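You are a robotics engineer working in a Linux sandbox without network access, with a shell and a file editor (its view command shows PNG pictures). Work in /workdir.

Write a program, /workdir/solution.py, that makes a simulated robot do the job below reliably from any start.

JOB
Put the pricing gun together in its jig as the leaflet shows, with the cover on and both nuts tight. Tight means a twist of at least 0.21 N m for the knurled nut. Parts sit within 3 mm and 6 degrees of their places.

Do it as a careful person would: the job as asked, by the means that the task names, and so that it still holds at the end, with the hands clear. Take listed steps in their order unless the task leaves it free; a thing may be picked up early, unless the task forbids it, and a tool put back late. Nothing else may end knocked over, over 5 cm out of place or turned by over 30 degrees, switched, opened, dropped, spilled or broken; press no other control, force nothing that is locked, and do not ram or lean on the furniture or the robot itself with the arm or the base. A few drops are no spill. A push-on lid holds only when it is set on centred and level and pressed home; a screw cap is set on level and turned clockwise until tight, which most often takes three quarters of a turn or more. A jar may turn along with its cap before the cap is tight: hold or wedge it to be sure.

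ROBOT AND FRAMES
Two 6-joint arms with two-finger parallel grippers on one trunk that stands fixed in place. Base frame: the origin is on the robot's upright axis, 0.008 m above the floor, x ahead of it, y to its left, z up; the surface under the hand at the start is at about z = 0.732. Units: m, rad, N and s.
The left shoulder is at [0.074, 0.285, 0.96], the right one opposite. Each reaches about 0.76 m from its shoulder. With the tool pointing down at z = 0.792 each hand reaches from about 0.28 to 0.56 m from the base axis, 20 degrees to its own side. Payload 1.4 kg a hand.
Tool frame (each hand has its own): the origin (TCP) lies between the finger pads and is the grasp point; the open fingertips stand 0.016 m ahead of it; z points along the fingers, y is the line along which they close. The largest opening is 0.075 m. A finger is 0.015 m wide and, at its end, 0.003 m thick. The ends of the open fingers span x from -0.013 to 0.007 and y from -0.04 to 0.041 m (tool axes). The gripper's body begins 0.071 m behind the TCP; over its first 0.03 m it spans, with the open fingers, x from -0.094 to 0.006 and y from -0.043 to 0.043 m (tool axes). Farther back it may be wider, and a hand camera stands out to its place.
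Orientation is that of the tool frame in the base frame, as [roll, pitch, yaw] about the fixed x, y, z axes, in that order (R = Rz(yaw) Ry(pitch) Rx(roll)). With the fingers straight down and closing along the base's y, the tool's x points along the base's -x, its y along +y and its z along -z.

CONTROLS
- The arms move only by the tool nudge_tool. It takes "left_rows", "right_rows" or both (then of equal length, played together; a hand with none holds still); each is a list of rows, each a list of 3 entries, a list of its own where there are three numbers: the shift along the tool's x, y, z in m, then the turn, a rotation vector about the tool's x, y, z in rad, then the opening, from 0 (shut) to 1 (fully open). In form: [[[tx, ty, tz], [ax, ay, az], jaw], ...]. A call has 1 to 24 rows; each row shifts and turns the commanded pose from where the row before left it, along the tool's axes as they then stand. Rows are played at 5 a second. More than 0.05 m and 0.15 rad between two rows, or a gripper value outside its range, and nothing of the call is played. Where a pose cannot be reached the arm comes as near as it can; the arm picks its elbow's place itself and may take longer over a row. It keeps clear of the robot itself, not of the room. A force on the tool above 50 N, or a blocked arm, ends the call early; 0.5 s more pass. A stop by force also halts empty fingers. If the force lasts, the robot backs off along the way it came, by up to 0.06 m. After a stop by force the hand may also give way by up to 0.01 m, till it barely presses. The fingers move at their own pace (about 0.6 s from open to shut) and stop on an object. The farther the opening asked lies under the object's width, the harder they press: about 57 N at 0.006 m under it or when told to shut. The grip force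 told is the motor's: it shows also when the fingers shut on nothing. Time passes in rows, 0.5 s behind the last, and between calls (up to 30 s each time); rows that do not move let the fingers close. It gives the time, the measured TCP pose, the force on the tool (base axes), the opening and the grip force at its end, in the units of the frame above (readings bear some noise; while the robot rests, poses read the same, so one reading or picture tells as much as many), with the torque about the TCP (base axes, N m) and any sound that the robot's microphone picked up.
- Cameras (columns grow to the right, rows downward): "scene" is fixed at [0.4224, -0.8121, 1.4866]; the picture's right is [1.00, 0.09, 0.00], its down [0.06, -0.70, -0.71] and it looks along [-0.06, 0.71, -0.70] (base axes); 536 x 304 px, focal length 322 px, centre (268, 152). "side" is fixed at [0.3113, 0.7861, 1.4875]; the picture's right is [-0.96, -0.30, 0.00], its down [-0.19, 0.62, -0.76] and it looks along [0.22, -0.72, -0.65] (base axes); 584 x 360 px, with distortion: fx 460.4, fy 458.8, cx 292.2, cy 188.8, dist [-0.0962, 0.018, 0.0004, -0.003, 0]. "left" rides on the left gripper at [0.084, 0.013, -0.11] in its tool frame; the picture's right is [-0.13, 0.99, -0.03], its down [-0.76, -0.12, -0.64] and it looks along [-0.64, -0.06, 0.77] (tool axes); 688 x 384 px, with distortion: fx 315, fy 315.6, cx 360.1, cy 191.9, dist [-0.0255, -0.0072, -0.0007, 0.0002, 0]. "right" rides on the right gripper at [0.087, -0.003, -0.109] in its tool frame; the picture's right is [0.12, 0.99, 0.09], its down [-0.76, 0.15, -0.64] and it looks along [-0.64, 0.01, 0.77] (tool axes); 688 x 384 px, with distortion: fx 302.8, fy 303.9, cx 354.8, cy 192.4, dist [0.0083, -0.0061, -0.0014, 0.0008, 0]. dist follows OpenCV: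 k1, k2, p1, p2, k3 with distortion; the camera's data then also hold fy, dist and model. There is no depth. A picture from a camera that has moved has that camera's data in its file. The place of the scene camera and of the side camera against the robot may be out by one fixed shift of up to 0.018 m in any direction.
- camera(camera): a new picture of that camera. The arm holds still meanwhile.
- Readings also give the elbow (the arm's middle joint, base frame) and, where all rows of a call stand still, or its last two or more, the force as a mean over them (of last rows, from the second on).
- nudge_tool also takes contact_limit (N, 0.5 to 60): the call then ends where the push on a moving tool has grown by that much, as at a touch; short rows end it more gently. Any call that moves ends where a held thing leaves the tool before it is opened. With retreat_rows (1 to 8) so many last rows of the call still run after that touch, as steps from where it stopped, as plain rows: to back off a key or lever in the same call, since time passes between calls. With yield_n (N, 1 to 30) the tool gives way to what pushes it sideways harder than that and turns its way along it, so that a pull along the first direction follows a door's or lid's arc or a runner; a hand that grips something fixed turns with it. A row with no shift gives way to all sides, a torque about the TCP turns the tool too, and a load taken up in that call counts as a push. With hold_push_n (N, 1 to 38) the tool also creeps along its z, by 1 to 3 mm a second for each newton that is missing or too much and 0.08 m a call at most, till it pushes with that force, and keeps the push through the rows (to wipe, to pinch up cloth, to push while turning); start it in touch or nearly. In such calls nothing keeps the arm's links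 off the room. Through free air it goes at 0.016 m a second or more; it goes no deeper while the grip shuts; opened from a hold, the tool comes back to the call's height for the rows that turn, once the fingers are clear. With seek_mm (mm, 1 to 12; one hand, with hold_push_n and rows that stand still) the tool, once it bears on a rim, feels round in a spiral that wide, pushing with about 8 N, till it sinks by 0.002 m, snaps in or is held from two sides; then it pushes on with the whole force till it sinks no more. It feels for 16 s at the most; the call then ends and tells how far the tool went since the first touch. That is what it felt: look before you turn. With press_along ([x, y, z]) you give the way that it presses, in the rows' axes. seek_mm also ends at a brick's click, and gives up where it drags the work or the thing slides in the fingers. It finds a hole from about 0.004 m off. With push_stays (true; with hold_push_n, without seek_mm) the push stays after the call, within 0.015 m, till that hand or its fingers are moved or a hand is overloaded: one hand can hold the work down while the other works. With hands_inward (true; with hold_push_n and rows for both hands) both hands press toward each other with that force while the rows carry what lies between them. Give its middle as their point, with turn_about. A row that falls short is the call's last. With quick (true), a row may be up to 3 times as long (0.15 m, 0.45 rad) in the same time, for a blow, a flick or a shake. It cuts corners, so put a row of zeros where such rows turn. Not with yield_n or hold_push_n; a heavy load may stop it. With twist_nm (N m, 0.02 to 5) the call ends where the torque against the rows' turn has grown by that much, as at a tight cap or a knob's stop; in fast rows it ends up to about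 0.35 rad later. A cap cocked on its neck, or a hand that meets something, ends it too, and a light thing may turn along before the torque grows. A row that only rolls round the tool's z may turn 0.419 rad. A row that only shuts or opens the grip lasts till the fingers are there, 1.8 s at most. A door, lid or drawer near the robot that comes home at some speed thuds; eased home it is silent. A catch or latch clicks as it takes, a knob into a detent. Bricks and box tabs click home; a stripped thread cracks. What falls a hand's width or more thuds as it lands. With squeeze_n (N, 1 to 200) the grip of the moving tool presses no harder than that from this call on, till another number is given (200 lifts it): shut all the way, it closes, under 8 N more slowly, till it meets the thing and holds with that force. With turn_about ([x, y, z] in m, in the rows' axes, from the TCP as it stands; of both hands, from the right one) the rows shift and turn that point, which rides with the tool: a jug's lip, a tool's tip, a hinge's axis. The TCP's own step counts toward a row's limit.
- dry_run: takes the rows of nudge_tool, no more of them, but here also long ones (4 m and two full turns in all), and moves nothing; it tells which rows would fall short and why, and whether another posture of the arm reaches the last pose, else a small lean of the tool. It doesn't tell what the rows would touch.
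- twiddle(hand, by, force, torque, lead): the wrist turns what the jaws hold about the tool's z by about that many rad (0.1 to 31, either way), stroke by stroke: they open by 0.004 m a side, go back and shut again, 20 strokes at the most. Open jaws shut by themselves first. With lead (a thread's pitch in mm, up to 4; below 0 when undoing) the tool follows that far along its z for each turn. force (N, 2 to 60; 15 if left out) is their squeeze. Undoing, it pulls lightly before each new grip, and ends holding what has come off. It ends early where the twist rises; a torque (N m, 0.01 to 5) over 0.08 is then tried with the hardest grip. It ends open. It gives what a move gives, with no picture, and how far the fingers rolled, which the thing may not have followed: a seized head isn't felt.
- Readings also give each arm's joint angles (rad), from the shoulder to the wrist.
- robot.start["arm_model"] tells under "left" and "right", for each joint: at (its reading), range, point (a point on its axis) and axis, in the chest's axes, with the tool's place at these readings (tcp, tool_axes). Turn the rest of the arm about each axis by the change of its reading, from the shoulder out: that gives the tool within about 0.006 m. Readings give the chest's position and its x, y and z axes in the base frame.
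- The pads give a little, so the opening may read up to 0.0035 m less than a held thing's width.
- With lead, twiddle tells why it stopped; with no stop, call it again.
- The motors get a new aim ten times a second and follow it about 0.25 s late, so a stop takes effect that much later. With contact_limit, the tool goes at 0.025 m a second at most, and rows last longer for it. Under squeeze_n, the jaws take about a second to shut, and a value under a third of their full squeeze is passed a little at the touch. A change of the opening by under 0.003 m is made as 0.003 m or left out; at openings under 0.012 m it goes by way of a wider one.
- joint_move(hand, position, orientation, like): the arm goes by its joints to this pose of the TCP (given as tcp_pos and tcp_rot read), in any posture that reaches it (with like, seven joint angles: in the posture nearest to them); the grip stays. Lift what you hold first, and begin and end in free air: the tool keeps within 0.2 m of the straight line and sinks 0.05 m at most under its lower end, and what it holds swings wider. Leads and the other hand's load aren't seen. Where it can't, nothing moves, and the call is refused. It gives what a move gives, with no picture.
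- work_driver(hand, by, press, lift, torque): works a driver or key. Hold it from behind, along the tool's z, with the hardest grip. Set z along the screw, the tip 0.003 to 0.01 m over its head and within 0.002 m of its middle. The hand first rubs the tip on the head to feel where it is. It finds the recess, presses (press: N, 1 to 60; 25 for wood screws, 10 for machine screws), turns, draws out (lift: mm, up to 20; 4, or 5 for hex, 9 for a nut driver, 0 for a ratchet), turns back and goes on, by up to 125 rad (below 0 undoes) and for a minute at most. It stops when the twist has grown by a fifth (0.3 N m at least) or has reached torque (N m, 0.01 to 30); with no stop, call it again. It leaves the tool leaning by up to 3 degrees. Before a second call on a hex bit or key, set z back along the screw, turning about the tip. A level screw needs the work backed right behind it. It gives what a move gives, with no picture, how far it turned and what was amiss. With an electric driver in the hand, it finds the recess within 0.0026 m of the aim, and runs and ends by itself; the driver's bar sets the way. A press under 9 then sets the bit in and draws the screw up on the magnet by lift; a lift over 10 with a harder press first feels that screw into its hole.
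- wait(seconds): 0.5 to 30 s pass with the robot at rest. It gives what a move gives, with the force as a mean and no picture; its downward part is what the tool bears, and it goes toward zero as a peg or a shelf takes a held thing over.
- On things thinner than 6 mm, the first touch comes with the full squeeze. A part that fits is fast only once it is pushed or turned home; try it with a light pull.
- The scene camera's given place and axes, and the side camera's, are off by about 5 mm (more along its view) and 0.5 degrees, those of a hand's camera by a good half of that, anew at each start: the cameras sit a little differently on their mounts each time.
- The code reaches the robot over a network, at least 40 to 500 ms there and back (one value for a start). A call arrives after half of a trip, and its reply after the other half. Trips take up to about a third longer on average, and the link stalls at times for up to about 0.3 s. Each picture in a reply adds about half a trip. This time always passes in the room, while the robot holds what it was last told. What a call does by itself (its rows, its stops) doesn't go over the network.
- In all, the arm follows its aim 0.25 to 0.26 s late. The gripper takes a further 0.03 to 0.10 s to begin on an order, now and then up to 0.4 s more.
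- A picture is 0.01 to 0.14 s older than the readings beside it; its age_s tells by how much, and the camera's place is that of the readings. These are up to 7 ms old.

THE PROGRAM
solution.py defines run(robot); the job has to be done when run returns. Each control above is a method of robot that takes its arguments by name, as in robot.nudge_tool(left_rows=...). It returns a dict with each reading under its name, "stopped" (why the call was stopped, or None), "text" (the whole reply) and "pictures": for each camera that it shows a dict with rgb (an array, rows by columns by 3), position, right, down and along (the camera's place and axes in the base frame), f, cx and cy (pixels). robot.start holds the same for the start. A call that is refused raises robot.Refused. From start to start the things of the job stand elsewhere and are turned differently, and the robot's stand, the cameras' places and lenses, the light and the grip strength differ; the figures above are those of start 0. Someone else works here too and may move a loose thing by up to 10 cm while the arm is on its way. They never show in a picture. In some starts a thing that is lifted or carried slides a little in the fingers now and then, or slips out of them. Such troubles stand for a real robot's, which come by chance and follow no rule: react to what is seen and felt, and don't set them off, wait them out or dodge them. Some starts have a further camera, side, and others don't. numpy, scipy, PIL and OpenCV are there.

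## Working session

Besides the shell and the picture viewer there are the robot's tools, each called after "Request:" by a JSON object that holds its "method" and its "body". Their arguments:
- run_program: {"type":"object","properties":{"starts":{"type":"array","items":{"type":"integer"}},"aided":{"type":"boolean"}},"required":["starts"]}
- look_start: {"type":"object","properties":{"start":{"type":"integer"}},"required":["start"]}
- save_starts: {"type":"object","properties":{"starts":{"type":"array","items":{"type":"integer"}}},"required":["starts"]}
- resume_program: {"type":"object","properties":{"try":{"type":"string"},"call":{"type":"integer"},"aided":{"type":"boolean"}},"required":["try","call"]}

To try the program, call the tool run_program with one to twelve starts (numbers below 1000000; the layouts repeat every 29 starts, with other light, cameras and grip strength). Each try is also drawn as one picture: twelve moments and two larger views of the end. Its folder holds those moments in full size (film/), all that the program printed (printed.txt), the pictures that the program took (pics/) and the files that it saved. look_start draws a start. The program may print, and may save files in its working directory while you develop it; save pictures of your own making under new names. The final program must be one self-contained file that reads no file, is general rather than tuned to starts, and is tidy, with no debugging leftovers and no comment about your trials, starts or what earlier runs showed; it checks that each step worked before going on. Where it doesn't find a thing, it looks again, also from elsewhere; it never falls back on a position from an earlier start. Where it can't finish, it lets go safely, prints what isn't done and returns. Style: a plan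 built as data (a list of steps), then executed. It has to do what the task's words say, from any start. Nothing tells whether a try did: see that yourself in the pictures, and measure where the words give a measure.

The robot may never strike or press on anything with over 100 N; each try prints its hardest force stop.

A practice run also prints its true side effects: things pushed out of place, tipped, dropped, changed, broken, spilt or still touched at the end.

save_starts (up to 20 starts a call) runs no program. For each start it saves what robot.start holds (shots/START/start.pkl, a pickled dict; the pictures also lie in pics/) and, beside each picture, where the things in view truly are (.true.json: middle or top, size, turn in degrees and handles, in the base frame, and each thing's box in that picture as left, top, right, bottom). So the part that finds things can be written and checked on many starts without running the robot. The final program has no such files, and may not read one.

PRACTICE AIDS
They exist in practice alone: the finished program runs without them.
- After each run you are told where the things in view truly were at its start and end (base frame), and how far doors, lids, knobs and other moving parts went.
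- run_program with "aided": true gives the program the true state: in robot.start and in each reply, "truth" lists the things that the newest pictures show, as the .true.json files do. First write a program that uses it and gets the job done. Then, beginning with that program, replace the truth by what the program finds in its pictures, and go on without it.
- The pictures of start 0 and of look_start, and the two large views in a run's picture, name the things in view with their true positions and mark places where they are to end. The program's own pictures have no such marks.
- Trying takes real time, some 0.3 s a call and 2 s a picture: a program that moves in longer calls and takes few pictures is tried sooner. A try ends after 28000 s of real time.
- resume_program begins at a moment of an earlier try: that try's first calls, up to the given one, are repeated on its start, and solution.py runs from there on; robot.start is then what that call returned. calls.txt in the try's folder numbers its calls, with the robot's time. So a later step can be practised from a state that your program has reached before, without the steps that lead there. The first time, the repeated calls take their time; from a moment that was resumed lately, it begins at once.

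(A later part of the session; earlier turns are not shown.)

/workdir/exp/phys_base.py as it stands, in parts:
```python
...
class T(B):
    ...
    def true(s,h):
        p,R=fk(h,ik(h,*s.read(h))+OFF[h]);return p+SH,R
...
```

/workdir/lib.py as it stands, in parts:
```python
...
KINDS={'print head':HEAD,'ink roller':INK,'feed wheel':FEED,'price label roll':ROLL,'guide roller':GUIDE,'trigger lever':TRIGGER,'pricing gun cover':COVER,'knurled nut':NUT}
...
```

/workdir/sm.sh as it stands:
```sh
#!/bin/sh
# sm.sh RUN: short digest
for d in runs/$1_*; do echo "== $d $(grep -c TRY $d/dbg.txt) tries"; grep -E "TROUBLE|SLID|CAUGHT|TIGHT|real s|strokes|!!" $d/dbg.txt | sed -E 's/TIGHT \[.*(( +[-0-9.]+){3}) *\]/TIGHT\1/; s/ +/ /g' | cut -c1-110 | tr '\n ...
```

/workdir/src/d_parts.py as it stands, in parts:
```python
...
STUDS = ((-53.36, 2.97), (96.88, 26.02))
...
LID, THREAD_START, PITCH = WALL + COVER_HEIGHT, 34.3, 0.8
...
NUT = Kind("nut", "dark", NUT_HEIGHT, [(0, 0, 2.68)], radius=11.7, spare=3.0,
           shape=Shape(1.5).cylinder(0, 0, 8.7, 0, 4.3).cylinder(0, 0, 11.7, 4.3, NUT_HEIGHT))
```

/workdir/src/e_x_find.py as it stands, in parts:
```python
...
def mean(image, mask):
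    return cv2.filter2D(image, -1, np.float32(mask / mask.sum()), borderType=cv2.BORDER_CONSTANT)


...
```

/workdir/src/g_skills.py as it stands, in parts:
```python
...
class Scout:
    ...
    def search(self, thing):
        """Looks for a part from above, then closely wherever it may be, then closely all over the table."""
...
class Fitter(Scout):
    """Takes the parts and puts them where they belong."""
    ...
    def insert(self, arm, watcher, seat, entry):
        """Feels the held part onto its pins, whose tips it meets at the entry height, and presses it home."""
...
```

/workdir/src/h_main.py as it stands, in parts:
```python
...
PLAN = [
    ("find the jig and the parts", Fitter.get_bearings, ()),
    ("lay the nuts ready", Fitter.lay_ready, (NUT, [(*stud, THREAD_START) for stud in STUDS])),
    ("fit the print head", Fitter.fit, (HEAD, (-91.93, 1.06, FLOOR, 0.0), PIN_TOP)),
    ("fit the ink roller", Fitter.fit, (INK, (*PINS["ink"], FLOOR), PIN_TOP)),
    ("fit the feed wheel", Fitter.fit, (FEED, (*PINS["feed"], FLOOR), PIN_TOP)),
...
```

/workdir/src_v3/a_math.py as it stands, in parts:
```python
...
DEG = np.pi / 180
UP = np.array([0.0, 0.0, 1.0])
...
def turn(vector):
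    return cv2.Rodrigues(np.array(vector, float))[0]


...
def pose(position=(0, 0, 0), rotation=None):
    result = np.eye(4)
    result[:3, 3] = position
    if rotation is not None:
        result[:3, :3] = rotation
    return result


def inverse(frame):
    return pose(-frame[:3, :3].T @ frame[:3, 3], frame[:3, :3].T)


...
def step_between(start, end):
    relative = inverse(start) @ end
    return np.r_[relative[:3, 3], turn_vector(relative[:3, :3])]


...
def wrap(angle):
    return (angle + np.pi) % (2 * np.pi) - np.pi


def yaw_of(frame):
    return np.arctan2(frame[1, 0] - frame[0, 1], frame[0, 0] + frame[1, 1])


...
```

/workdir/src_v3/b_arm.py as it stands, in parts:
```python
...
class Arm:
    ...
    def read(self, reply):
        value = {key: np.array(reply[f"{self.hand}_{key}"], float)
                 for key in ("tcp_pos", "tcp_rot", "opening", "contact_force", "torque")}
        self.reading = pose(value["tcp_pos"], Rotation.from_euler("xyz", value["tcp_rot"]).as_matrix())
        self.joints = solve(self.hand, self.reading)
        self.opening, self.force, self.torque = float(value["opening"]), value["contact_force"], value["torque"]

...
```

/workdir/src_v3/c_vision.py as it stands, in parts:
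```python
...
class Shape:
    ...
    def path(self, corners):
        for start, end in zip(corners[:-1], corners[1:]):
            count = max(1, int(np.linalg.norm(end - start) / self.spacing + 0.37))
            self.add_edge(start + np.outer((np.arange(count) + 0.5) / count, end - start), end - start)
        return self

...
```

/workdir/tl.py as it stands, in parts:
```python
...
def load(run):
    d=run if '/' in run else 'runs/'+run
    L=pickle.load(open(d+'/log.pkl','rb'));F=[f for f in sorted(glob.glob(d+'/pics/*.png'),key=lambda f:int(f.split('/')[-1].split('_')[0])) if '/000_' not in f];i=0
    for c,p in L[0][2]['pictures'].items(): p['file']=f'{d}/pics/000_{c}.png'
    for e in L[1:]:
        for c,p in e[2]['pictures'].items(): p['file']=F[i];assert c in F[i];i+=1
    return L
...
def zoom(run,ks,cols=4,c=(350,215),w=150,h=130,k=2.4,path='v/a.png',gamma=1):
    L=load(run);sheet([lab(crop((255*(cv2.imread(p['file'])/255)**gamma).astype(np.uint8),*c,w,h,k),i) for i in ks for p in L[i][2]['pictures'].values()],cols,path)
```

Request:
{"method": "run_program", "body": {"starts": [1021,1022,1023,1024,1025,1026,1027,1028,1029,1030,1031,1032], "aided": true}}

```text
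start 1021: the program ran to its end; ended at 581 s after 313 calls; force stops 0; side effects: none; picture: runs/026_start1021/film.png
truly, at the start (base frame, m): price label roll middle [0.352, -0.342, 0.754], turned 17.0 degrees; guide roller middle [0.49, -0.279, 0.756], turned 179.0 degrees; feed wheel middle [0.531, -0.361, 0.747], turned 121.0 degrees; ink roller middle [0.349, -0.274, 0.756], turned -44.0 degrees; print head middle [0.535, 0.316, 0.756], turned 82.0 degrees; trigger lever middle [0.411, 0.246, 0.756], turned 121.0 degrees; pricing gun cover middle [0.288, 0.144, 0.755], turned -106.0 degrees; knurled nut middle [0.379, -0.177, 0.752], turned 71.0 degrees; knurled nut middle [0.456, -0.198, 0.752], turned 0.0 degrees; pricing gun parts board middle [0.42, 0.004, 0.746], turned -88.0 degrees; pricing gun shell middle [0.482, 0.005, 0.765], turned -88.0 degrees; pen pot middle [0.707, 0.009, 0.786], turned 34.0 degrees
truly, at the end (base frame, m): price label roll middle [0.515, 0.025, 0.76], turned 29.0 degrees; guide roller middle [0.513, 0.073, 0.76], turned -128.0 degrees; feed wheel middle [0.442, 0.069, 0.76], turned 173.0 degrees; ink roller middle [0.437, 0.109, 0.76], turned 49.0 degrees; print head middle [0.48, 0.098, 0.76], turned -88.0 degrees; trigger lever middle [0.461, -0.026, 0.76], turned -87.0 degrees; pricing gun cover middle [0.482, 0.005, 0.766], turned -88.0 degrees; knurled nut middle [0.511, -0.09, 0.782], turned 60.0 degrees; knurled nut middle [0.483, 0.059, 0.782], turned 11.0 degrees; spray bottle middle [0.446, 0.538, 0.872], turned -60.0 degrees; pricing gun parts board middle [0.42, 0.004, 0.746], turned -88.0 degrees; pricing gun shell middle [0.482, 0.005, 0.765], turned -88.0 degrees
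find the jig and the parts
lay the nuts ready
fit the print head
fit the ink roller
fit the feed wheel
fit the label roll
fit the guide roller
fit the trigger
put the cover on
screw on the nut at the head
screw on the nut at the handle
take the hands clear
The pricing gun is together, with both nuts tight.

start 1022: the program ran to its end; ended at 503 s after 326 calls; force stops 0; side effects: none; picture: runs/026_start1022/film.png
truly, at the start (base frame, m): price label roll middle [0.494, -0.202, 0.754], turned -154.0 degrees; guide roller middle [0.625, -0.296, 0.754], turned 52.0 degrees; feed wheel middle [0.62, -0.24, 0.754], turned 43.0 degrees; ink roller middle [0.529, -0.275, 0.754], turned 18.0 degrees; print head middle [0.533, 0.309, 0.754], turned -95.0 degrees; trigger lever middle [0.441, 0.222, 0.754], turned -56.0 degrees; pricing gun cover middle [0.346, 0.145, 0.753], turned -98.0 degrees; knurled nut middle [0.414, -0.172, 0.75], turned -93.0 degrees; knurled nut middle [0.362, -0.286, 0.75], turned 87.0 degrees; spray bottle middle [0.522, -0.5, 0.87], turned -139.0 degrees; pricing gun parts board middle [0.443, -0.006, 0.743], turned -85.0 degrees; pricing gun shell middle [0.504, -0.002, 0.763], turned -85.0 degrees
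truly, at the end (base frame, m): price label roll middle [0.538, 0.019, 0.758], turned -141.0 degrees; guide roller middle [0.534, 0.067, 0.758], turned 134.0 degrees; feed wheel middle [0.463, 0.06, 0.758], turned 97.0 degrees; print head middle [0.5, 0.089, 0.758], turned -85.0 degrees; trigger lever middle [0.485, -0.035, 0.758], turned -85.0 degrees; pricing gun cover middle [0.506, -0.003, 0.764], turned -86.0 degrees; knurled nut middle [0.504, 0.051, 0.78], turned -3.0 degrees; knurled nut middle [0.538, -0.097, 0.78], turned 130.0 degrees; spray bottle middle [0.522, -0.5, 0.87], turned -139.0 degrees; pricing gun parts board middle [0.443, -0.006, 0.743], turned -85.0 degrees; pricing gun shell middle [0.505, -0.002, 0.763], turned -86.0 degrees
find the jig and the parts
lay the nuts ready
fit the print head
fit the ink roller
fit the feed wheel
fit the label roll
fit the guide roller
fit the trigger
put the cover on
screw on the nut at the head
screw on the nut at the handle
take the hands clear
The pricing gun is together, with both nuts tight.

start 1023: the program ran to its end; ended at 555 s after 332 calls; force stops 0; side effects: none; picture: runs/026_start1023/film.png
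truly, at the start (base frame, m): price label roll middle [0.428, -0.183, 0.769], turned -11.0 degrees; guide roller middle [0.463, -0.279, 0.769], turned 106.0 degrees; feed wheel middle [0.526, -0.312, 0.769], turned -15.0 degrees; ink roller middle [0.616, -0.26, 0.76], turned 106.0 degrees; print head middle [0.607, 0.185, 0.769], turned 168.0 degrees; trigger lever middle [0.506, 0.27, 0.769], turned 57.0 degrees; pricing gun cover middle [0.356, 0.175, 0.768], turned -100.0 degrees; knurled nut middle [0.589, -0.168, 0.765], turned 63.0 degrees; knurled nut middle [0.589, -0.3, 0.765], turned 56.0 degrees; pricing gun parts board middle [0.443, 0.017, 0.758], turned -92.0 degrees; pricing gun shell middle [0.507, 0.014, 0.778], turned -92.0 degrees
truly, at the end (base frame, m): price label roll middle [0.543, 0.031, 0.773], turned 17.0 degrees; guide roller middle [0.545, 0.081, 0.773], turned 165.0 degrees; feed wheel middle [0.471, 0.083, 0.773], turned 14.0 degrees; ink roller middle [0.469, 0.124, 0.773], turned 173.0 degrees; print head middle [0.513, 0.108, 0.773], turned -92.0 degrees; trigger lever middle [0.484, -0.018, 0.773], turned -90.0 degrees; pricing gun cover middle [0.507, 0.013, 0.78], turned -93.0 degrees; knurled nut middle [0.512, 0.069, 0.796], turned -48.0 degrees; knurled nut middle [0.529, -0.088, 0.796], turned 65.0 degrees; pricing gun parts board middle [0.443, 0.017, 0.758], turned -92.0 degrees; pricing gun shell middle [0.507, 0.013, 0.778], turned -93.0 degrees
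find the jig and the parts
lay the nuts ready
fit the print head
fit the ink roller
fit the feed wheel
fit the label roll
fit the guide roller
fit the trigger
put the cover on
screw on the nut at the head
screw on the nut at the handle
take the hands clear
The pricing gun is together, with both nuts tight.

start 1024: the program ran to its end; ended at 488 s after 304 calls; force stops 0; side effects: none; picture: runs/026_start1024/film.png
truly, at the start (base frame, m): price label roll middle [0.52, -0.197, 0.759], turned -31.0 degrees; guide roller middle [0.334, -0.225, 0.759], turned 1.0 degrees; feed wheel middle [0.44, -0.215, 0.759], turned 50.0 degrees; ink roller middle [0.522, -0.112, 0.759], turned 27.0 degrees; print head middle [0.473, 0.368, 0.759], turned 166.0 degrees; trigger lever middle [0.394, 0.311, 0.759], turned -44.0 degrees; pricing gun cover middle [0.298, 0.189, 0.757], turned -93.0 degrees; knurled nut middle [0.28, -0.224, 0.755], turned 142.0 degrees; knurled nut middle [0.414, -0.149, 0.755], turned 97.0 degrees; pricing gun parts board middle [0.381, 0.066, 0.748], turned -89.0 degrees; pricing gun shell middle [0.44, 0.066, 0.767], turned -89.0 degrees; pen pot middle [0.692, 0.077, 0.789], turned 64.0 degrees
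truly, at the end (base frame, m): price label roll middle [0.473, 0.084, 0.762], turned -52.0 degrees; guide roller middle [0.473, 0.13, 0.762], turned 1.0 degrees; feed wheel middle [0.404, 0.128, 0.762], turned 112.0 degrees; ink roller middle [0.4, 0.167, 0.762], turned 53.0 degrees; print head middle [0.441, 0.154, 0.762], turned -89.0 degrees; trigger lever middle [0.42, 0.035, 0.762], turned -87.0 degrees; pricing gun cover middle [0.441, 0.065, 0.768], turned -89.0 degrees; knurled nut middle [0.443, 0.117, 0.783], turned -65.0 degrees; knurled nut middle [0.466, -0.027, 0.783], turned 63.0 degrees; spray bottle middle [0.366, 0.565, 0.875], turned 58.0 degrees; pricing gun parts board middle [0.381, 0.066, 0.748], turned -89.0 degrees; pricing gun shell middle [0.44, 0.066, 0.767], turned -89.0 degrees
find the jig and the parts
lay the nuts ready
fit the print head
fit the ink roller
  the ink roller is not where it was
fit the feed wheel
fit the label roll
fit the guide roller
fit the trigger
put the cover on
screw on the nut at the head
screw on the nut at the handle
take the hands clear
The pricing gun is together, with both nuts tight.

start 1025: the program ran to its end; ended at 470 s after 309 calls; force stops 0; side effects: none; picture: runs/026_start1025/film.png
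truly, at the start (base frame, m): price label roll middle [0.535, -0.299, 0.76], turned -60.0 degrees; guide roller middle [0.457, -0.241, 0.76], turned -95.0 degrees; feed wheel middle [0.323, -0.236, 0.76], turned -62.0 degrees; ink roller middle [0.47, -0.352, 0.76], turned -128.0 degrees; print head middle [0.428, 0.175, 0.76], turned 15.0 degrees; trigger lever middle [0.524, 0.225, 0.76], turned 170.0 degrees; pricing gun cover middle [0.321, 0.1, 0.758], turned -104.0 degrees; knurled nut middle [0.334, -0.403, 0.748], turned 171.0 degrees; knurled nut middle [0.554, -0.209, 0.756], turned -59.0 degrees; pricing gun parts board middle [0.405, -0.047, 0.75], turned -88.0 degrees; pricing gun shell middle [0.465, -0.046, 0.768], turned -88.0 degrees; pen pot middle [0.392, 0.403, 0.79], turned 179.0 degrees
truly, at the end (base frame, m): price label roll middle [0.498, -0.026, 0.764], turned -110.0 degrees; guide roller middle [0.496, 0.021, 0.764], turned -57.0 degrees; feed wheel middle [0.427, 0.017, 0.764], turned -41.0 degrees; ink roller middle [0.421, 0.056, 0.764], turned -79.0 degrees; print head middle [0.464, 0.045, 0.764], turned -87.0 degrees; trigger lever middle [0.446, -0.076, 0.764], turned -86.0 degrees; pricing gun cover middle [0.466, -0.045, 0.77], turned -88.0 degrees; knurled nut middle [0.467, 0.007, 0.785], turned -153.0 degrees; knurled nut middle [0.493, -0.139, 0.785], turned -135.0 degrees; pen pot middle [0.392, 0.403, 0.79], turned 179.0 degrees; pricing gun parts board middle [0.405, -0.047, 0.75], turned -88.0 degrees; pricing gun shell middle [0.465, -0.046, 0.768], turned -88.0 degrees
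find the jig and the parts
lay the nuts ready
fit the print head
fit the ink roller
fit the feed wheel
fit the label roll
fit the guide roller
fit the trigger
put the cover on
screw on the nut at the head
screw on the nut at the handle
take the hands clear
The pricing gun is together, with both nuts tight.

start 1026: the program ran to its end; ended at 660 s after 346 calls; force stops 0; side effects: none; picture: runs/026_start1026/film.png
truly, at the start (base frame, m): price label roll middle [0.452, -0.133, 0.763], turned 28.0 degrees; guide roller middle [0.421, -0.167, 0.763], turned 133.0 degrees; feed wheel middle [0.383, -0.234, 0.763], turned -104.0 degrees; ink roller middle [0.573, -0.261, 0.754], turned 170.0 degrees; print head middle [0.609, 0.175, 0.763], turned -76.0 degrees; trigger lever middle [0.481, 0.351, 0.763], turned -55.0 degrees; pricing gun cover middle [0.382, 0.244, 0.761], turned -99.0 degrees; knurled nut middle [0.649, -0.114, 0.75], turned 134.0 degrees; knurled nut middle [0.525, -0.072, 0.759], turned 18.0 degrees; pricing gun parts board middle [0.455, 0.097, 0.752], turned -91.0 degrees; pricing gun shell middle [0.519, 0.095, 0.772], turned -91.0 degrees
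truly, at the end (base frame, m): price label roll middle [0.555, 0.112, 0.767], turned 90.0 degrees; guide roller middle [0.556, 0.162, 0.767], turned 134.0 degrees; feed wheel middle [0.483, 0.163, 0.767], turned -24.0 degrees; ink roller middle [0.48, 0.204, 0.767], turned 163.0 degrees; print head middle [0.523, 0.189, 0.767], turned -91.0 degrees; trigger lever middle [0.495, 0.063, 0.767], turned -90.0 degrees; pricing gun cover middle [0.519, 0.094, 0.773], turned -92.0 degrees; knurled nut middle [0.542, -0.006, 0.79], turned -5.0 degrees; knurled nut middle [0.524, 0.15, 0.789], turned -70.0 degrees; pricing gun parts board middle [0.455, 0.097, 0.752], turned -91.0 degrees; pricing gun shell middle [0.519, 0.095, 0.772], turned -92.0 degrees; pen pot middle [0.552, 0.645, 0.792], turned -112.0 degrees
find the jig and the parts
lay the nuts ready
fit the print head
  the print head is not where it was
fit the ink roller
fit the feed wheel
fit the label roll
fit the guide roller
fit the trigger
put the cover on
screw on the nut at the head
screw on the nut at the handle
take the hands clear
The pricing gun is together, with both nuts tight.

start 1027: the program ran to its end; ended at 682 s after 342 calls; force stops 0; side effects: none; picture: runs/026_start1027/film.png
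truly, at the start (base frame, m): price label roll middle [0.418, -0.372, 0.758], turned -86.0 degrees; guide roller middle [0.609, -0.13, 0.758], turned -175.0 degrees; feed wheel middle [0.392, -0.122, 0.766], turned -175.0 degrees; ink roller middle [0.631, -0.196, 0.758], turned 53.0 degrees; print head middle [0.588, 0.234, 0.766], turned -17.0 degrees; trigger lever middle [0.502, 0.248, 0.766], turned 138.0 degrees; pricing gun cover middle [0.372, 0.173, 0.765], turned -100.0 degrees; knurled nut middle [0.603, -0.322, 0.754], turned 111.0 degrees; knurled nut middle [0.525, -0.185, 0.763], turned -29.0 degrees; spray bottle middle [0.398, 0.556, 0.882], turned 144.0 degrees; pricing gun parts board middle [0.449, 0.033, 0.756], turned -94.0 degrees; pricing gun shell middle [0.51, 0.026, 0.775], turned -94.0 degrees
truly, at the end (base frame, m): price label roll middle [0.545, 0.042, 0.77], turned -34.0 degrees; feed wheel middle [0.479, 0.095, 0.77], turned -136.0 degrees; print head middle [0.519, 0.118, 0.77], turned -95.0 degrees; trigger lever middle [0.485, -0.003, 0.77], turned -94.0 degrees; pricing gun cover middle [0.51, 0.028, 0.776], turned -95.0 degrees; knurled nut middle [0.518, 0.08, 0.792], turned -149.0 degrees; knurled nut middle [0.528, -0.072, 0.792], turned -6.0 degrees; spray bottle middle [0.398, 0.556, 0.882], turned 144.0 degrees; pricing gun parts board middle [0.449, 0.033, 0.756], turned -94.0 degrees; pricing gun shell middle [0.51, 0.027, 0.775], turned -95.0 degrees
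find the jig and the parts
lay the nuts ready
fit the print head
fit the ink roller
fit the feed wheel
fit the label roll
fit the guide roller
fit the trigger
put the cover on
screw on the nut at the head
screw on the nut at the handle
take the hands clear
The pricing gun is together, with both nuts tight.

start 1028: the program ran to its end; ended at 632 s after 351 calls; force stops 0; side effects: none; picture: runs/026_start1028/film.png
truly, at the start (base frame, m): price label roll middle [0.405, -0.156, 0.761], turned -59.0 degrees; guide roller middle [0.523, -0.195, 0.761], turned -8.0 degrees; feed wheel middle [0.602, -0.119, 0.753], turned -71.0 degrees; ink roller middle [0.385, -0.241, 0.761], turned 68.0 degrees; print head middle [0.474, 0.2, 0.761], turned -1.0 degrees; trigger lever middle [0.474, 0.301, 0.761], turned -8.0 degrees; pricing gun cover middle [0.279, 0.084, 0.76], turned -82.0 degrees; knurled nut middle [0.592, -0.293, 0.749], turned -20.0 degrees; knurled nut middle [0.594, -0.177, 0.749], turned -58.0 degrees; pricing gun parts board middle [0.405, -0.003, 0.751], turned -87.0 degrees; pricing gun shell middle [0.466, -0.001, 0.77], turned -87.0 degrees
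truly, at the end (base frame, m): price label roll middle [0.5, 0.02, 0.765], turned -46.0 degrees; guide roller middle [0.498, 0.068, 0.765], turned 35.0 degrees; feed wheel middle [0.427, 0.063, 0.765], turned -77.0 degrees; print head middle [0.464, 0.091, 0.765], turned -88.0 degrees; trigger lever middle [0.446, -0.032, 0.765], turned -86.0 degrees; pricing gun cover middle [0.467, 0.0, 0.771], turned -88.0 degrees; knurled nut middle [0.497, -0.096, 0.787], turned -31.0 degrees; knurled nut middle [0.467, 0.053, 0.787], turned -68.0 degrees; pricing gun shell middle [0.467, -0.001, 0.77], turned -88.0 degrees; pricing gun parts board middle [0.405, -0.003, 0.751], turned -87.0 degrees; pricing gun leaflet middle [0.724, 0.329, 0.874], turned -92.0 degrees
find the jig and the parts
lay the nuts ready
fit the print head
fit the ink roller
fit the feed wheel
fit the label roll
fit the guide roller
fit the trigger
put the cover on
screw on the nut at the head
screw on the nut at the handle
take the hands clear
The pricing gun is together, with both nuts tight.

start 1029: the program ran to its end; ended at 585 s after 376 calls; force stops 0; side effects: none; picture: runs/026_start1029/film.png
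truly, at the start (base frame, m): price label roll middle [0.53, -0.396, 0.76], turned 23.0 degrees; guide roller middle [0.351, -0.308, 0.769], turned -176.0 degrees; feed wheel middle [0.568, -0.215, 0.766], turned -55.0 degrees; ink roller middle [0.347, -0.166, 0.769], turned 170.0 degrees; print head middle [0.572, 0.178, 0.769], turned -165.0 degrees; trigger lever middle [0.459, 0.217, 0.769], turned -82.0 degrees; pricing gun cover middle [0.358, 0.226, 0.768], turned 91.0 degrees; knurled nut middle [0.465, -0.336, 0.765], turned 142.0 degrees; knurled nut middle [0.398, -0.411, 0.757], turned 111.0 degrees; pricing gun parts board middle [0.423, -0.015, 0.758], turned -97.0 degrees; pricing gun shell middle [0.484, -0.024, 0.778], turned -97.0 degrees; pen pot middle [0.615, -0.595, 0.799], turned 42.0 degrees
truly, at the end (base frame, m): price label roll middle [0.521, -0.009, 0.773], turned 126.0 degrees; feed wheel middle [0.456, 0.045, 0.773], turned 45.0 degrees; ink roller middle [0.456, 0.086, 0.773], turned -178.0 degrees; print head middle [0.497, 0.068, 0.773], turned -95.0 degrees; trigger lever middle [0.459, -0.052, 0.773], turned -96.0 degrees; pricing gun cover middle [0.485, -0.023, 0.779], turned -97.0 degrees; knurled nut middle [0.499, -0.123, 0.795], turned 5.0 degrees; knurled nut middle [0.494, 0.029, 0.795], turned -7.0 degrees; spray bottle middle [0.421, 0.504, 0.885], turned 102.0 degrees; pricing gun parts board middle [0.423, -0.015, 0.758], turned -97.0 degrees; pricing gun shell middle [0.485, -0.023, 0.778], turned -97.0 degrees
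find the jig and the parts
lay the nuts ready
fit the print head
fit the ink roller
fit the feed wheel
fit the label roll
fit the guide roller
fit the trigger
put the cover on
screw on the nut at the head
screw on the nut at the handle
take the hands clear
The pricing gun is together, with both nuts tight.

start 1030: the program ran to its end; ended at 566 s after 378 calls; force stops 0; side effects: none; picture: runs/026_start1030/film.png
truly, at the start (base frame, m): price label roll middle [0.394, -0.254, 0.761], turned 146.0 degrees; guide roller middle [0.638, -0.294, 0.752], turned 152.0 degrees; feed wheel middle [0.602, -0.344, 0.752], turned -79.0 degrees; ink roller middle [0.555, -0.335, 0.752], turned -52.0 degrees; print head middle [0.569, 0.204, 0.761], turned 31.0 degrees; trigger lever middle [0.47, 0.265, 0.761], turned 120.0 degrees; pricing gun cover middle [0.339, 0.283, 0.759], turned -90.0 degrees; knurled nut middle [0.636, -0.219, 0.748], turned 67.0 degrees; knurled nut middle [0.437, -0.187, 0.757], turned -86.0 degrees; pricing gun parts board middle [0.455, 0.018, 0.75], turned -88.0 degrees; pricing gun shell middle [0.517, 0.019, 0.769], turned -88.0 degrees
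truly, at the end (base frame, m): price label roll middle [0.551, 0.038, 0.765], turned -124.0 degrees; guide roller middle [0.549, 0.086, 0.765], turned -163.0 degrees; feed wheel middle [0.478, 0.082, 0.765], turned 12.0 degrees; print head middle [0.516, 0.11, 0.765], turned -87.0 degrees; trigger lever middle [0.496, -0.014, 0.765], turned -88.0 degrees; pricing gun cover middle [0.517, 0.019, 0.771], turned -88.0 degrees; knurled nut middle [0.546, -0.078, 0.787], turned -63.0 degrees; knurled nut middle [0.519, 0.072, 0.787], turned 156.0 degrees; pen pot middle [0.516, 0.487, 0.79], turned 58.0 degrees; pricing gun parts board middle [0.455, 0.018, 0.75], turned -88.0 degrees; pricing gun shell middle [0.517, 0.018, 0.769], turned -88.0 degrees
find the jig and the parts
lay the nuts ready
fit the print head
  the print head is not where it was
  the print head lies otherwise than it seemed
fit the ink roller
fit the feed wheel
fit the label roll
fit the guide roller
fit the trigger
put the cover on
screw on the nut at the head
screw on the nut at the handle
  the nut is not where it was
take the hands clear
The pricing gun is together, with both nuts tight.

start 1031: the program ran to its end; ended at 572 s after 378 calls; force stops 0; side effects: none; picture: runs/026_start1031/film.png
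truly, at the start (base frame, m): price label roll middle [0.456, -0.222, 0.752], turned -153.0 degrees; guide roller middle [0.351, -0.35, 0.743], turned 103.0 degrees; feed wheel middle [0.274, -0.263, 0.752], turned 165.0 degrees; ink roller middle [0.292, -0.197, 0.752], turned -167.0 degrees; print head middle [0.542, 0.18, 0.748], turned -155.0 degrees; trigger lever middle [0.391, 0.298, 0.752], turned 98.0 degrees; pricing gun cover middle [0.293, 0.192, 0.75], turned -96.0 degrees; knurled nut middle [0.526, -0.126, 0.74], turned 170.0 degrees; knurled nut middle [0.406, -0.304, 0.741], turned -27.0 degrees; pricing gun parts board middle [0.356, 0.044, 0.741], turned -96.0 degrees; pricing gun shell middle [0.416, 0.036, 0.76], turned -96.0 degrees; yellow t-shirt middle [0.629, -0.33, 0.77], its own corners (two of the hem, then the upper outer ends) [[0.547, -0.311, 0.735], [0.639, -0.303, 0.735], [0.635, -0.432, 0.734], [0.58, -0.25, 0.734]], the middle of its top edge [0.709, -0.408, 0.74], 17% lying open; spray bottle middle [0.71, -0.079, 0.868], turned 23.0 degrees
truly, at the end (base frame, m): price label roll middle [0.451, 0.05, 0.756], turned -146.0 degrees; guide roller middle [0.457, 0.097, 0.756], turned 158.0 degrees; feed wheel middle [0.387, 0.104, 0.756], turned -131.0 degrees; print head middle [0.427, 0.126, 0.756], turned -97.0 degrees; trigger lever middle [0.391, 0.007, 0.756], turned -95.0 degrees; pricing gun cover middle [0.415, 0.035, 0.762], turned -97.0 degrees; knurled nut middle [0.425, 0.088, 0.777], turned -83.0 degrees; knurled nut middle [0.43, -0.062, 0.777], turned 88.0 degrees; pen pot middle [0.312, 0.585, 0.782], turned -74.0 degrees; pricing gun parts board middle [0.356, 0.044, 0.741], turned -96.0 degrees; pricing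 gun shell middle [0.416, 0.036, 0.76], turned -97.0 degrees; yellow t-shirt middle [0.629, -0.33, 0.77], its own corners (two of the hem, then the upper outer ends) [[0.547, -0.311, 0.735], [0.639, -0.303, 0.735], [0.635, -0.432, 0.734], [0.58, -0.25, 0.734]], the middle of its top edge [0.709, -0.408, 0.74], 17% lying open
find the jig and the parts
lay the nuts ready
  the nut lies otherwise than it seemed
fit the print head
fit the ink roller
fit the feed wheel
fit the label roll
fit the guide roller
fit the trigger
put the cover on
  the cover is not where it was
  the cover slipped out of the fingers
screw on the nut at the head
screw on the nut at the handle
take the hands clear
The pricing gun is together, with both nuts tight.

start 1032: the program ran to its end; ended at 608 s after 331 calls; force stops 0; side effects: none; picture: runs/026_start1032/film.png
truly, at the start (base frame, m): price label roll middle [0.432, -0.17, 0.755], turned -68.0 degrees; guide roller middle [0.506, -0.154, 0.755], turned 43.0 degrees; feed wheel middle [0.39, -0.265, 0.755], turned 26.0 degrees; ink roller middle [0.368, -0.319, 0.746], turned -97.0 degrees; print head middle [0.53, 0.365, 0.755], turned 140.0 degrees; trigger lever middle [0.503, 0.231, 0.755], turned 124.0 degrees; pricing gun cover middle [0.322, 0.222, 0.753], turned -136.0 degrees; knurled nut middle [0.282, -0.287, 0.742], turned 58.0 degrees; knurled nut middle [0.289, -0.013, 0.751], turned -22.0 degrees; pricing gun parts board middle [0.386, 0.066, 0.744], turned -97.0 degrees; pricing gun shell middle [0.449, 0.057, 0.764], turned -97.0 degrees
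truly, at the end (base frame, m): price label roll middle [0.487, 0.072, 0.759], turned -23.0 degrees; feed wheel middle [0.42, 0.129, 0.759], turned 78.0 degrees; ink roller middle [0.421, 0.171, 0.759], turned -42.0 degrees; print head middle [0.463, 0.151, 0.759], turned -97.0 degrees; trigger lever middle [0.423, 0.028, 0.759], turned -96.0 degrees; pricing gun cover middle [0.45, 0.056, 0.765], turned -98.0 degrees; knurled nut middle [0.46, 0.112, 0.782], turned 86.0 degrees; knurled nut middle [0.464, -0.045, 0.782], turned -13.0 degrees; pen pot middle [0.277, -0.467, 0.784], turned 163.0 degrees; pricing gun parts board middle [0.386, 0.066, 0.744], turned -97.0 degrees; pricing gun shell middle [0.45, 0.057, 0.764], turned -97.0 degrees; yellow t-shirt middle [0.656, -0.311, 0.772], its own corners (two of the hem, then the upper outer ends) [[0.574, -0.291, 0.737], [0.666, -0.284, 0.737], [0.66, -0.414, 0.736], [0.607, -0.23, 0.736]], the middle of its top edge [0.735, -0.39, 0.742], 17% lying open
find the jig and the parts
lay the nuts ready
fit the print head
fit the ink roller
fit the feed wheel
fit the label roll
fit the guide roller
fit the trigger
put the cover on
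screw on the nut at the head
screw on the nut at the handle
take the hands clear
The pricing gun is together, with both nuts tight.
```

```bash
cd /workdir && export OMP_NUM_THREADS=1; cat > exp/fin.py <<'E'
"""fin.py RUN: last true pose of each part in the shell's frame against its seat (mm, deg); shell against board; board against start"""
import sys,glob;sys.path.insert(0,'/workdir')
from lib import *
seats={}
for _,sk,a in PLAN:
    if sk is Fitter.fit: seats[a[0]]=[a[1]]
seats[NUT]=[(*s,LID) for s in STUDS]
fr=lambda t:pose([*t['centre'][:2],t['foot_top_z'][0]],turn(UP*t['yaw']*DEG))
for d in sum((sorted(glob.glob(f'runs/{r}_*')) for r in sys.argv[1:]),[]):
    L=load(d);last={};sh=bd=None;names=set()
    for n,a,o in L:
        T=o.get('truth') or [];names|={t['name'] for t in T}
        for t in T:
            if t['name'].endswith('shell'): sh0=t if sh is None else sh0;sh=t
            if t['name'].endswith('board'): bd0=t if bd is None else bd0;bd=t
        for t in T:
            if t['name'] in KINDS and sh:
                k=KINDS[t['name']];s=sh['size'][0]/255.1;rel=inverse(fr(sh))@fr(t)
                for i,seat in enumerate(seats[k]):
                    e=(rel[:3,3]-np.array(seat[:3])*s)*1e3
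                    if np.hypot(*e[:2])<20: last[k.name,i]=(e,0 if k.round else wrap(yaw_of(rel)-seat[3])/DEG,t['tilt'])
    w=max(last,key=lambda k:np.linalg.norm(last[k][0]));tr=last.get(('trigger',0),[np.zeros(3),0])
    j=step_between(inverse(fr(bd0))@fr(sh0),inverse(fr(bd))@fr(sh));b=step_between(fr(bd0),fr(bd))
    print(d[5:],len(last),'worst',w[0],'%.1f'%np.linalg.norm(last[w][0]),'yaw %.0f tilt %d'%(max(abs(v[1]) for v in last.values()),max(v[2] for v in last.values())),'| trigger',tr[0].round(1),round(tr[1]),'| shell %.1f %.0f | board %.1f %.0f'%(np.linalg.norm(j[:3])*1e3,j[5]/DEG,np.linalg.norm(b[:3])*1e3,b[5]/DEG))
E
python exp/fin.py 025 026; ./sm.sh 026 | grep -v "^==" | tr '|' '\n' | grep -E "!!|SLID|CAUGHT" | cut -c1-110; grep -c MISS runs/02[56]_*/dbg.txt | grep -v ":0" | tr '\n' ' '; python - <<'E'
import json;print([ (t['name'],list(t)) for t in json.load(open('/workdir/shots/0/pics/000_scene.true.json'))['things'] if 'size' not in t or len(t)>7], list(json.load(open('/workdir/shots/0/pics/000_scene.true.json'))))
E
```

```text
025_start69 9 worst nut 1.6 yaw 2 tilt 0 | trigger [-0.2  1.2  0.5] 2 | shell 2.0 -1 | board 1.0 0
025_start73 9 worst cover 1.9 yaw 1 tilt 0 | trigger [-0.8  0.3  0.6] 0 | shell 1.0 0 | board 1.0 0
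025_start80 9 worst trigger 2.0 yaw 1 tilt 0 | trigger [0.8 1.7 0.7] 1 | shell 1.0 -1 | board 3.2 1
025_start83 9 worst cover 1.6 yaw 1 tilt 0 | trigger [-0.4  0.6  0.7] 1 | shell 1.0 0 | board 1.0 0
025_start85 9 worst cover 1.6 yaw 1 tilt 0 | trigger [-0.1  1.2  0.7] 1 | shell 1.4 -1 | board 1.4 0
025_start86 9 worst cover 1.5 yaw 1 tilt 0 | trigger [-0.2  0.4  0.7] 1 | shell 0.0 0 | board 1.0 0
025_start87 9 worst cover 1.4 yaw 1 tilt 0 | trigger [1.2 0.  0.6] 1 | shell 1.0 -1 | board 1.4 0
025_start88 9 worst ink roller 8.7 yaw 2 tilt 0 | trigger [-0.   2.8  0.6] 2 | shell 0.0 -1 | board 0.0 0
025_start89 9 worst cover 1.9 yaw 2 tilt 0 | trigger [0.9 1.3 0.7] 2 | shell 1.4 -1 | board 1.0 0
025_start90 9 worst cover 1.5 yaw 1 tilt 0 | trigger [0.6 0.6 0.6] 1 | shell 1.0 -1 | board 0.0 0
025_start91 9 worst trigger 1.7 yaw 1 tilt 0 | trigger [ 0.5  1.6 -0.3] 1 | shell 0.0 0 | board 0.0 0
025_start92 9 worst trigger 1.8 yaw 2 tilt 0 | trigger [-0.   1.8  0.6] 2 | shell 0.0 -1 | board 0.0 0
026_start1021 9 worst print head 1.5 yaw 1 tilt 0 | trigger [-0.6  1.2 -0.4] 1 | shell 0.0 0 | board 0.0 0
026_start1022 9 worst cover 1.9 yaw 1 tilt 0 | trigger [0.5 1.1 0.6] 1 | shell 1.0 -1 | board 0.0 0
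026_start1023 9 worst trigger 2.9 yaw 3 tilt 0 | trigger [0.  2.8 0.5] 3 | shell 1.0 -1 | board 0.0 0
026_start1024 9 worst trigger 2.2 yaw 2 tilt 0 | trigger [0.8 1.9 0.7] 2 | shell 0.0 0 | board 0.0 0
026_start1025 9 worst trigger 3.0 yaw 2 tilt 0 | trigger [-1.   2.8 -0.3] 2 | shell 0.0 0 | board 0.0 0
026_start1026 9 worst trigger 1.6 yaw 2 tilt 0 | trigger [0.8 1.2 0.5] 2 | shell 0.0 -1 | board 0.0 0
026_start1027 9 worst trigger 1.6 yaw 1 tilt 0 | trigger [0.9 1.2 0.6] 1 | shell 1.0 -1 | board 0.0 0
026_start1028 9 worst trigger 1.6 yaw 2 tilt 0 | trigger [-0.8  1.3 -0.4] 2 | shell 1.0 -1 | board 0.0 0
026_start1029 9 worst trigger 1.6 yaw 2 tilt 0 | trigger [0.9 1.1 0.6] 1 | shell 1.4 0 | board 0.0 0
026_start1030 9 worst nut 1.7 yaw 1 tilt 0 | trigger [0.2 1.3 0.6] 0 | shell 1.0 0 | board 0.0 0
026_start1031 9 worst trigger 2.3 yaw 2 tilt 0 | trigger [1.2 1.8 0.6] 2 | shell 0.0 -1 | board 0.0 0
026_start1032 9 worst nut 1.6 yaw 1 tilt 0 | trigger [-0.   0.9  0.5] 1 | shell 1.0 0 | board 0.0 0
255 SLID
272 SLID
48 SLID
50 SLID
375 !! ["right hand out of reach, approached as far as the arm can: row 1 (row 1: the arm can't take that pose
39 SLID
193 !! ['stopped in row 5 (right hand): the held thing left the tool; the commanded pose is now the measured o
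[] ['time_s', 'things']
```

```bash
cd /workdir && export OMP_NUM_THREADS=1 && cat > exp/trig.py <<'E'
import sys,glob,re;sys.path.insert(0,'/workdir')
from lib import *
fr=lambda t:pose([*t['centre'][:2],t['foot_top_z'][0]],turn(UP*t['yaw']*DEG));R=[]
for d in sum((sorted(glob.glob(f'runs/{r}_*')) for r in sys.argv[1:]),[]):
    L=load(d);txt=open(d+'/dbg.txt').read();ks=[int(re.search(r'(\d+) STEP '+s,txt)[1]) for s in('put the cover','screw on the nut at the head','screw on the nut at the handle','take the hands')]
    sh=tr=None;row=[]
    for k,(n,a,o) in enumerate(L):
        for t in o.get('truth') or []:
            if t['name'].endswith('shell'): sh=t
            if t['name'].startswith('trigger'): tr=t
        if k in ks:
            rel=inverse(fr(sh))@fr(tr);row+=[rel[1,3]*1e3+23.38*sh['size'][0]/.2551,yaw_of(rel)/DEG]
    R.append(row);print(d[5:],np.round(row,1),re.findall(r'plan trigger (\w+ \S+)',txt)[-1])
print(np.mean(R,0),np.std(R,0))
E
python exp/trig.py 025 026; python - <<'E'
import sys;sys.path.insert(0,'.')
from lib import *
L=load('025_start88');print([(k,t['centre']) for k,e in enumerate(L) for t in e[2].get('truth') or [] if t['name']=='ink roller'][-3:])
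E
grep -E "STEP fit the (ink|feed)|over ink" runs/025_start88/dbg.txt
```

```text
025_start69 [0.7 0.  0.7 1.  1.2 2.  1.2 2. ] left 9.89
025_start73 [-1.7 -1.  -0.7 -1.   0.8  0.   0.3  0. ] left 10.0
025_start80 [-0.3  0.   0.3  1.   0.3  1.   1.7  1. ] left 9.78
025_start83 [0.6 0.  0.6 0.  0.7 0.  0.6 1. ] left 4.74
025_start85 [0.6 0.  0.7 0.  1.3 1.  1.2 1. ] left 5.04
025_start86 [0.4 1.  0.4 1.  0.4 1.  0.4 1. ] right 15.0
025_start87 [1. 0. 1. 1. 1. 1. 0. 1.] left 20.09
025_start88 [0.4 1.  0.4 1.  0.8 2.  2.8 2. ] left 14.84
025_start89 [-0.2  0.  -0.1  0.   0.3  2.   1.3  2. ] left -0.0
025_start90 [ 0.1 -1.   0.6  0.   0.6  1.   0.6  1. ] left 4.03
025_start91 [0.5 0.  0.5 0.  0.6 1.  1.6 1. ] right 25.0
025_start92 [-0.9  0.   0.1  0.   1.8  1.   1.8  2. ] left -10.29
026_start1021 [1.2 1.  0.6 0.  1.1 1.  1.2 1. ] right 15.0
026_start1022 [ 0.6  0.  -0.4  0.   1.1  1.   1.1  1. ] left 10.09
026_start1023 [0.3 0.  0.3 0.  1.9 2.  2.8 3. ] left 4.92
026_start1024 [-0.1  0.   0.9  0.   0.9  1.   1.9  2. ] left 5.2
026_start1025 [0.8 1.  0.8 1.  2.8 3.  2.8 2. ] right 5.0
026_start1026 [-0.3  0.   0.2  1.   1.2  1.   1.2  2. ] left 4.96
026_start1027 [-0.5  0.  -0.5  0.   1.1  1.   1.2  1. ] left 5.01
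026_start1028 [0.7 0.  0.7 0.  1.3 1.  1.3 2. ] left 5.03
026_start1029 [-1.   0.  -1.   0.  -0.   0.   1.1  1. ] left 10.27
026_start1030 [-0.8  0.  -0.7  0.   0.8  1.   1.3  0. ] left 10.0
026_start1031 [1.2 0.  1.2 0.  0.7 2.  1.8 2. ] left -0.11
026_start1032 [1.1 0.  0.9 0.  0.9 0.  0.9 1. ] left -0.21
[0.177 0.083 0.311 0.25  0.984 1.125 1.341 1.375] [0.743 0.493 0.588 0.52  0.563 0.725 0.724 0.696]
[(309, [0.414, 0.119, 0.765]), (310, [0.414, 0.119, 0.765]), (311, [0.414, 0.119, 0.765])]
66 STEP fit the ink roller 112.6
82   over ink roller 0.45 16.52 [-0.14 -0.17  2.62 -0.11  0.07 -0.  ] True
85   over ink roller 0.5 16.86 [ 0.01 -0.24 -6.63 -0.13 -0.15  0.  ] True
87   over ink roller 0.63 55.0 [ 0.15 -0.35 -9.91 -0.11 -0.11 -0.  ] True
87 STEP fit the feed wheel 144.8
```

View /workdir/runs/026_start1023/film.png

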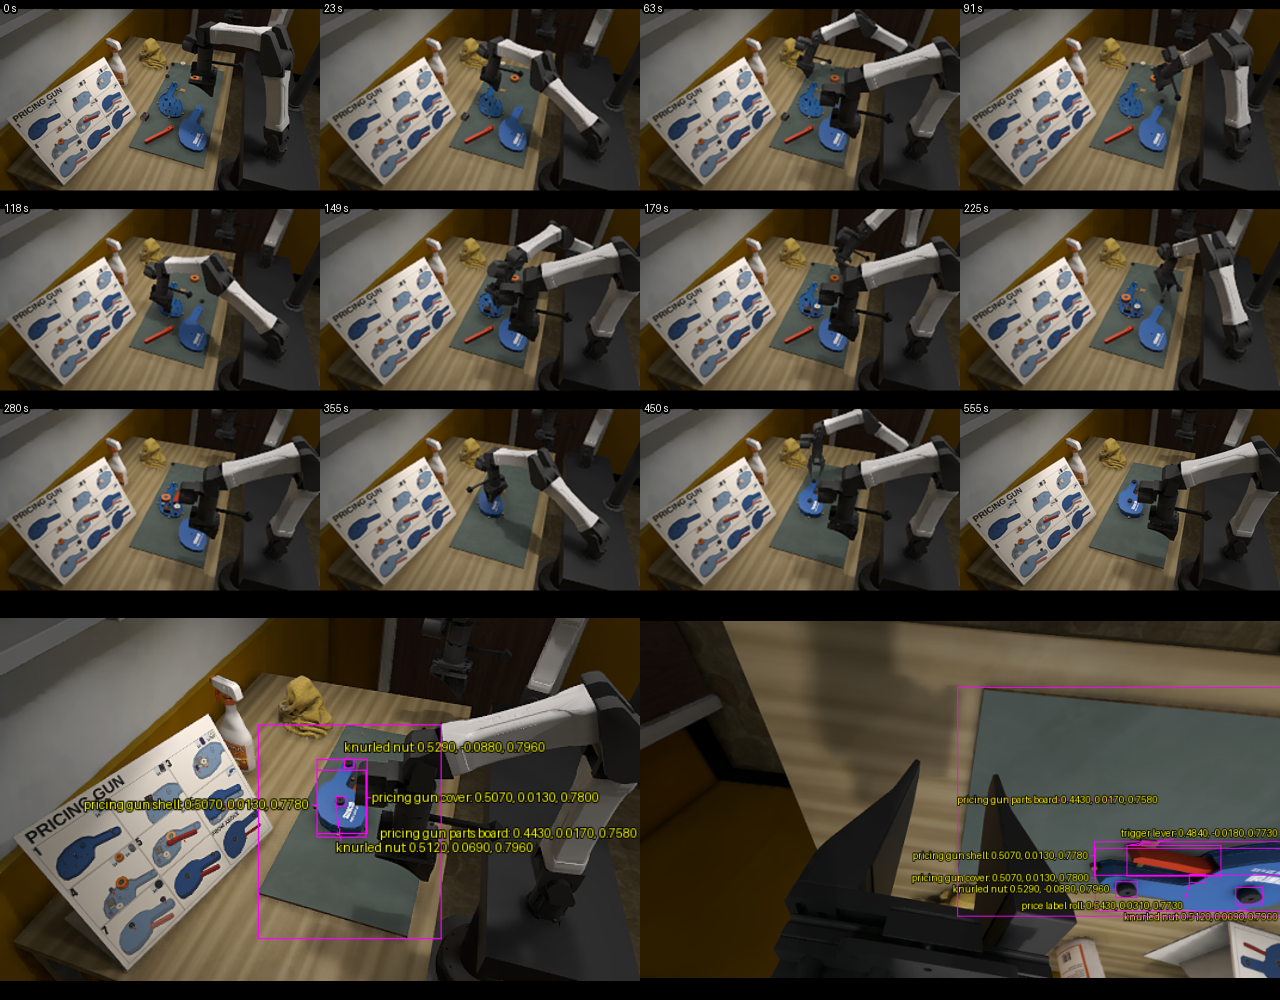

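```bash
cd /workdir && export OMP_NUM_THREADS=1; awk '$1>=66 && $1<=87' runs/025_start88/dbg.txt | tr -s ' ' | cut -c1-120; python - <<'E'
import sys;sys.path.insert(0,'.')
from lib import *
import glob,re
L=load('025_start88');print([(k,t['centre'],t['tilt']) for k,e in enumerate(L) for t in e[2].get('truth') or [] if t['name']=='ink roller' and 75<k<88 and e[0]=='camera'])
zoom('025_start88',[k for k in range(76,88) if L[k][0]=='camera'],cols=4,c=(350,195),w=160,h=150,k=2.0,gamma=0.7)
R={}
for f in glob.glob('runs/02[356]_*/dbg.txt'):
    for l in open(f):
        m=re.match(r'(\d+) +over ([a-z ]+) ([\d.]+) ([\d.]+) \[(.*)\] (\w+)',l)
        if m and float(m[3])>.5 and float(m[4])>20 and m[6]=='True': R.setdefault(m[2],[]).append(float(m[5].split()[2]))
for k,v in R.items(): v=np.sort(v);print(k,len(v),v[:6],v[-6:])
E
```

```text
66 over print head 0.91 163.0 [ 0.18 -0.65 0.38 -0.88 0.04 -0.02] True
66 STEP fit the ink roller 112.6
66 plan ink roller right 20.22 5.03 False
69 sight ink roller 0.94 [ 0.79 -6.33 -6.93 0.17 0.18 0. ] False
71 sight ink roller 0.84 [-0.55 -0.4 1.83 -0.16 -0.07 -0. ] False
72 at grip [-1.05 0.2 -0.66] [0.1 0.5 1.1]
73 shut 11.3 13.25
74 hold 0.71 0.38 [-1.32 0.48 -0.03 -0.02 -0.46 0.01]
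74 slid? 0.79 0.7 2.35 [ 0.54 0.42 -2.17 -0. -2.33 0.01]
77 hold 0.8 0.36 [ 0.06 -0.09 -0.28 -0.04 -0.28 0.02]
77 hover [ -1.39 0.87 -32.93] [-0.18 0.41 0.06] True
80 hold 0.74 0.37 [ 0.13 -0.09 -0.45 0. -0.18 0. ]
80 slid? 0.67 0.73 1.32 [-0.39 -0.01 -1.28 0.11 2.86 -0.05]
80 hover [-0.57 -0.03 2.28] [-0.17 -0.51 0.06] True
82 hold 0.72 0.37 [ 0.24 -0.12 -0.58 -0.02 -0.11 0.01]
82 slid? 0.77 0.72 1.27 [-0.44 0.08 -1.2 0.44 2.94 -0.16]
82 TRY ink roller miss [ 2.66 2.36 12.68] lag [ 0.22 -1.73 1.35] [1.8 0.5 0.8]
82 over ink roller 0.45 16.52 [-0.14 -0.17 2.62 -0.11 0.07 -0. ] True
85 hold 0.74 0.42 [ 0.06 -0.09 -0.09 -0.06 -0.24 0.03]
85 slid? 0.68 0.74 0.24 [ 1. -0.18 -1.17 -0.31 -1.15 0.12]
85 PUSH ink roller miss [ 2.42 2.07 22.68] lag [ 0.64 -0.85 3.89] [-8.3 -9.2 1.3]
85 over ink roller 0.5 16.86 [ 0.01 -0.24 -6.63 -0.13 -0.15 0. ] True
87 over ink roller 0.63 55.0 [ 0.15 -0.35 -9.91 -0.11 -0.11 -0. ] True
87 STEP fit the feed wheel 144.8
87 plan feed wheel right 15.04 1.49 False
[(77, [0.416, 0.121, 0.825], 0), (79, [0.416, 0.121, 0.79], 1), (80, [0.416, 0.121, 0.79], 1), (82, [0.413, 0.12, 0.775], 1), (84, [0.413, 0.12, 0.765], 1), (85, [0.413, 0.12, 0.765], 1), (87, [0.413, 0.12, 0.765], 0)]
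print head 72 [-0.64 -0.57 -0.41 -0.41 -0.37 -0.37] [1.05 1.26 5.29 5.48 5.75 5.99]
ink roller 53 [-9.91 -1.29 -1.03 -0.88 -0.86 -0.73] [0.16 0.24 0.29 0.35 0.36 6.05]
feed wheel 72 [-1.01 -0.73 -0.72 -0.62 -0.6  -0.54] [0.63 0.72 5.7  5.71 6.23 6.25]
label roll 75 [0.87 0.88 0.9  0.93 1.01 1.02] [4.08 4.62 4.96 5.67 5.94 5.99]
guide roller 65 [-1.96 -1.15 -1.11 -0.94 -0.78 -0.75] [0.29 0.35 0.65 5.09 5.59 7.01]
trigger 71 [-1.08 -0.94 -0.77 -0.76 -0.75 -0.7 ] [1.47 1.96 2.63 4.73 4.99 5.28]
cover 68 [-0.95 -0.16 -0.11 -0.1  -0.05 -0.05] [3.04 3.1  3.36 4.05 4.45 4.6 ]
nut 205 [-3.68 -3.49 -3.18 -2.95 -2.94 -2.92] [0.71 0.72 0.72 0.75 0.98 1.09]
```

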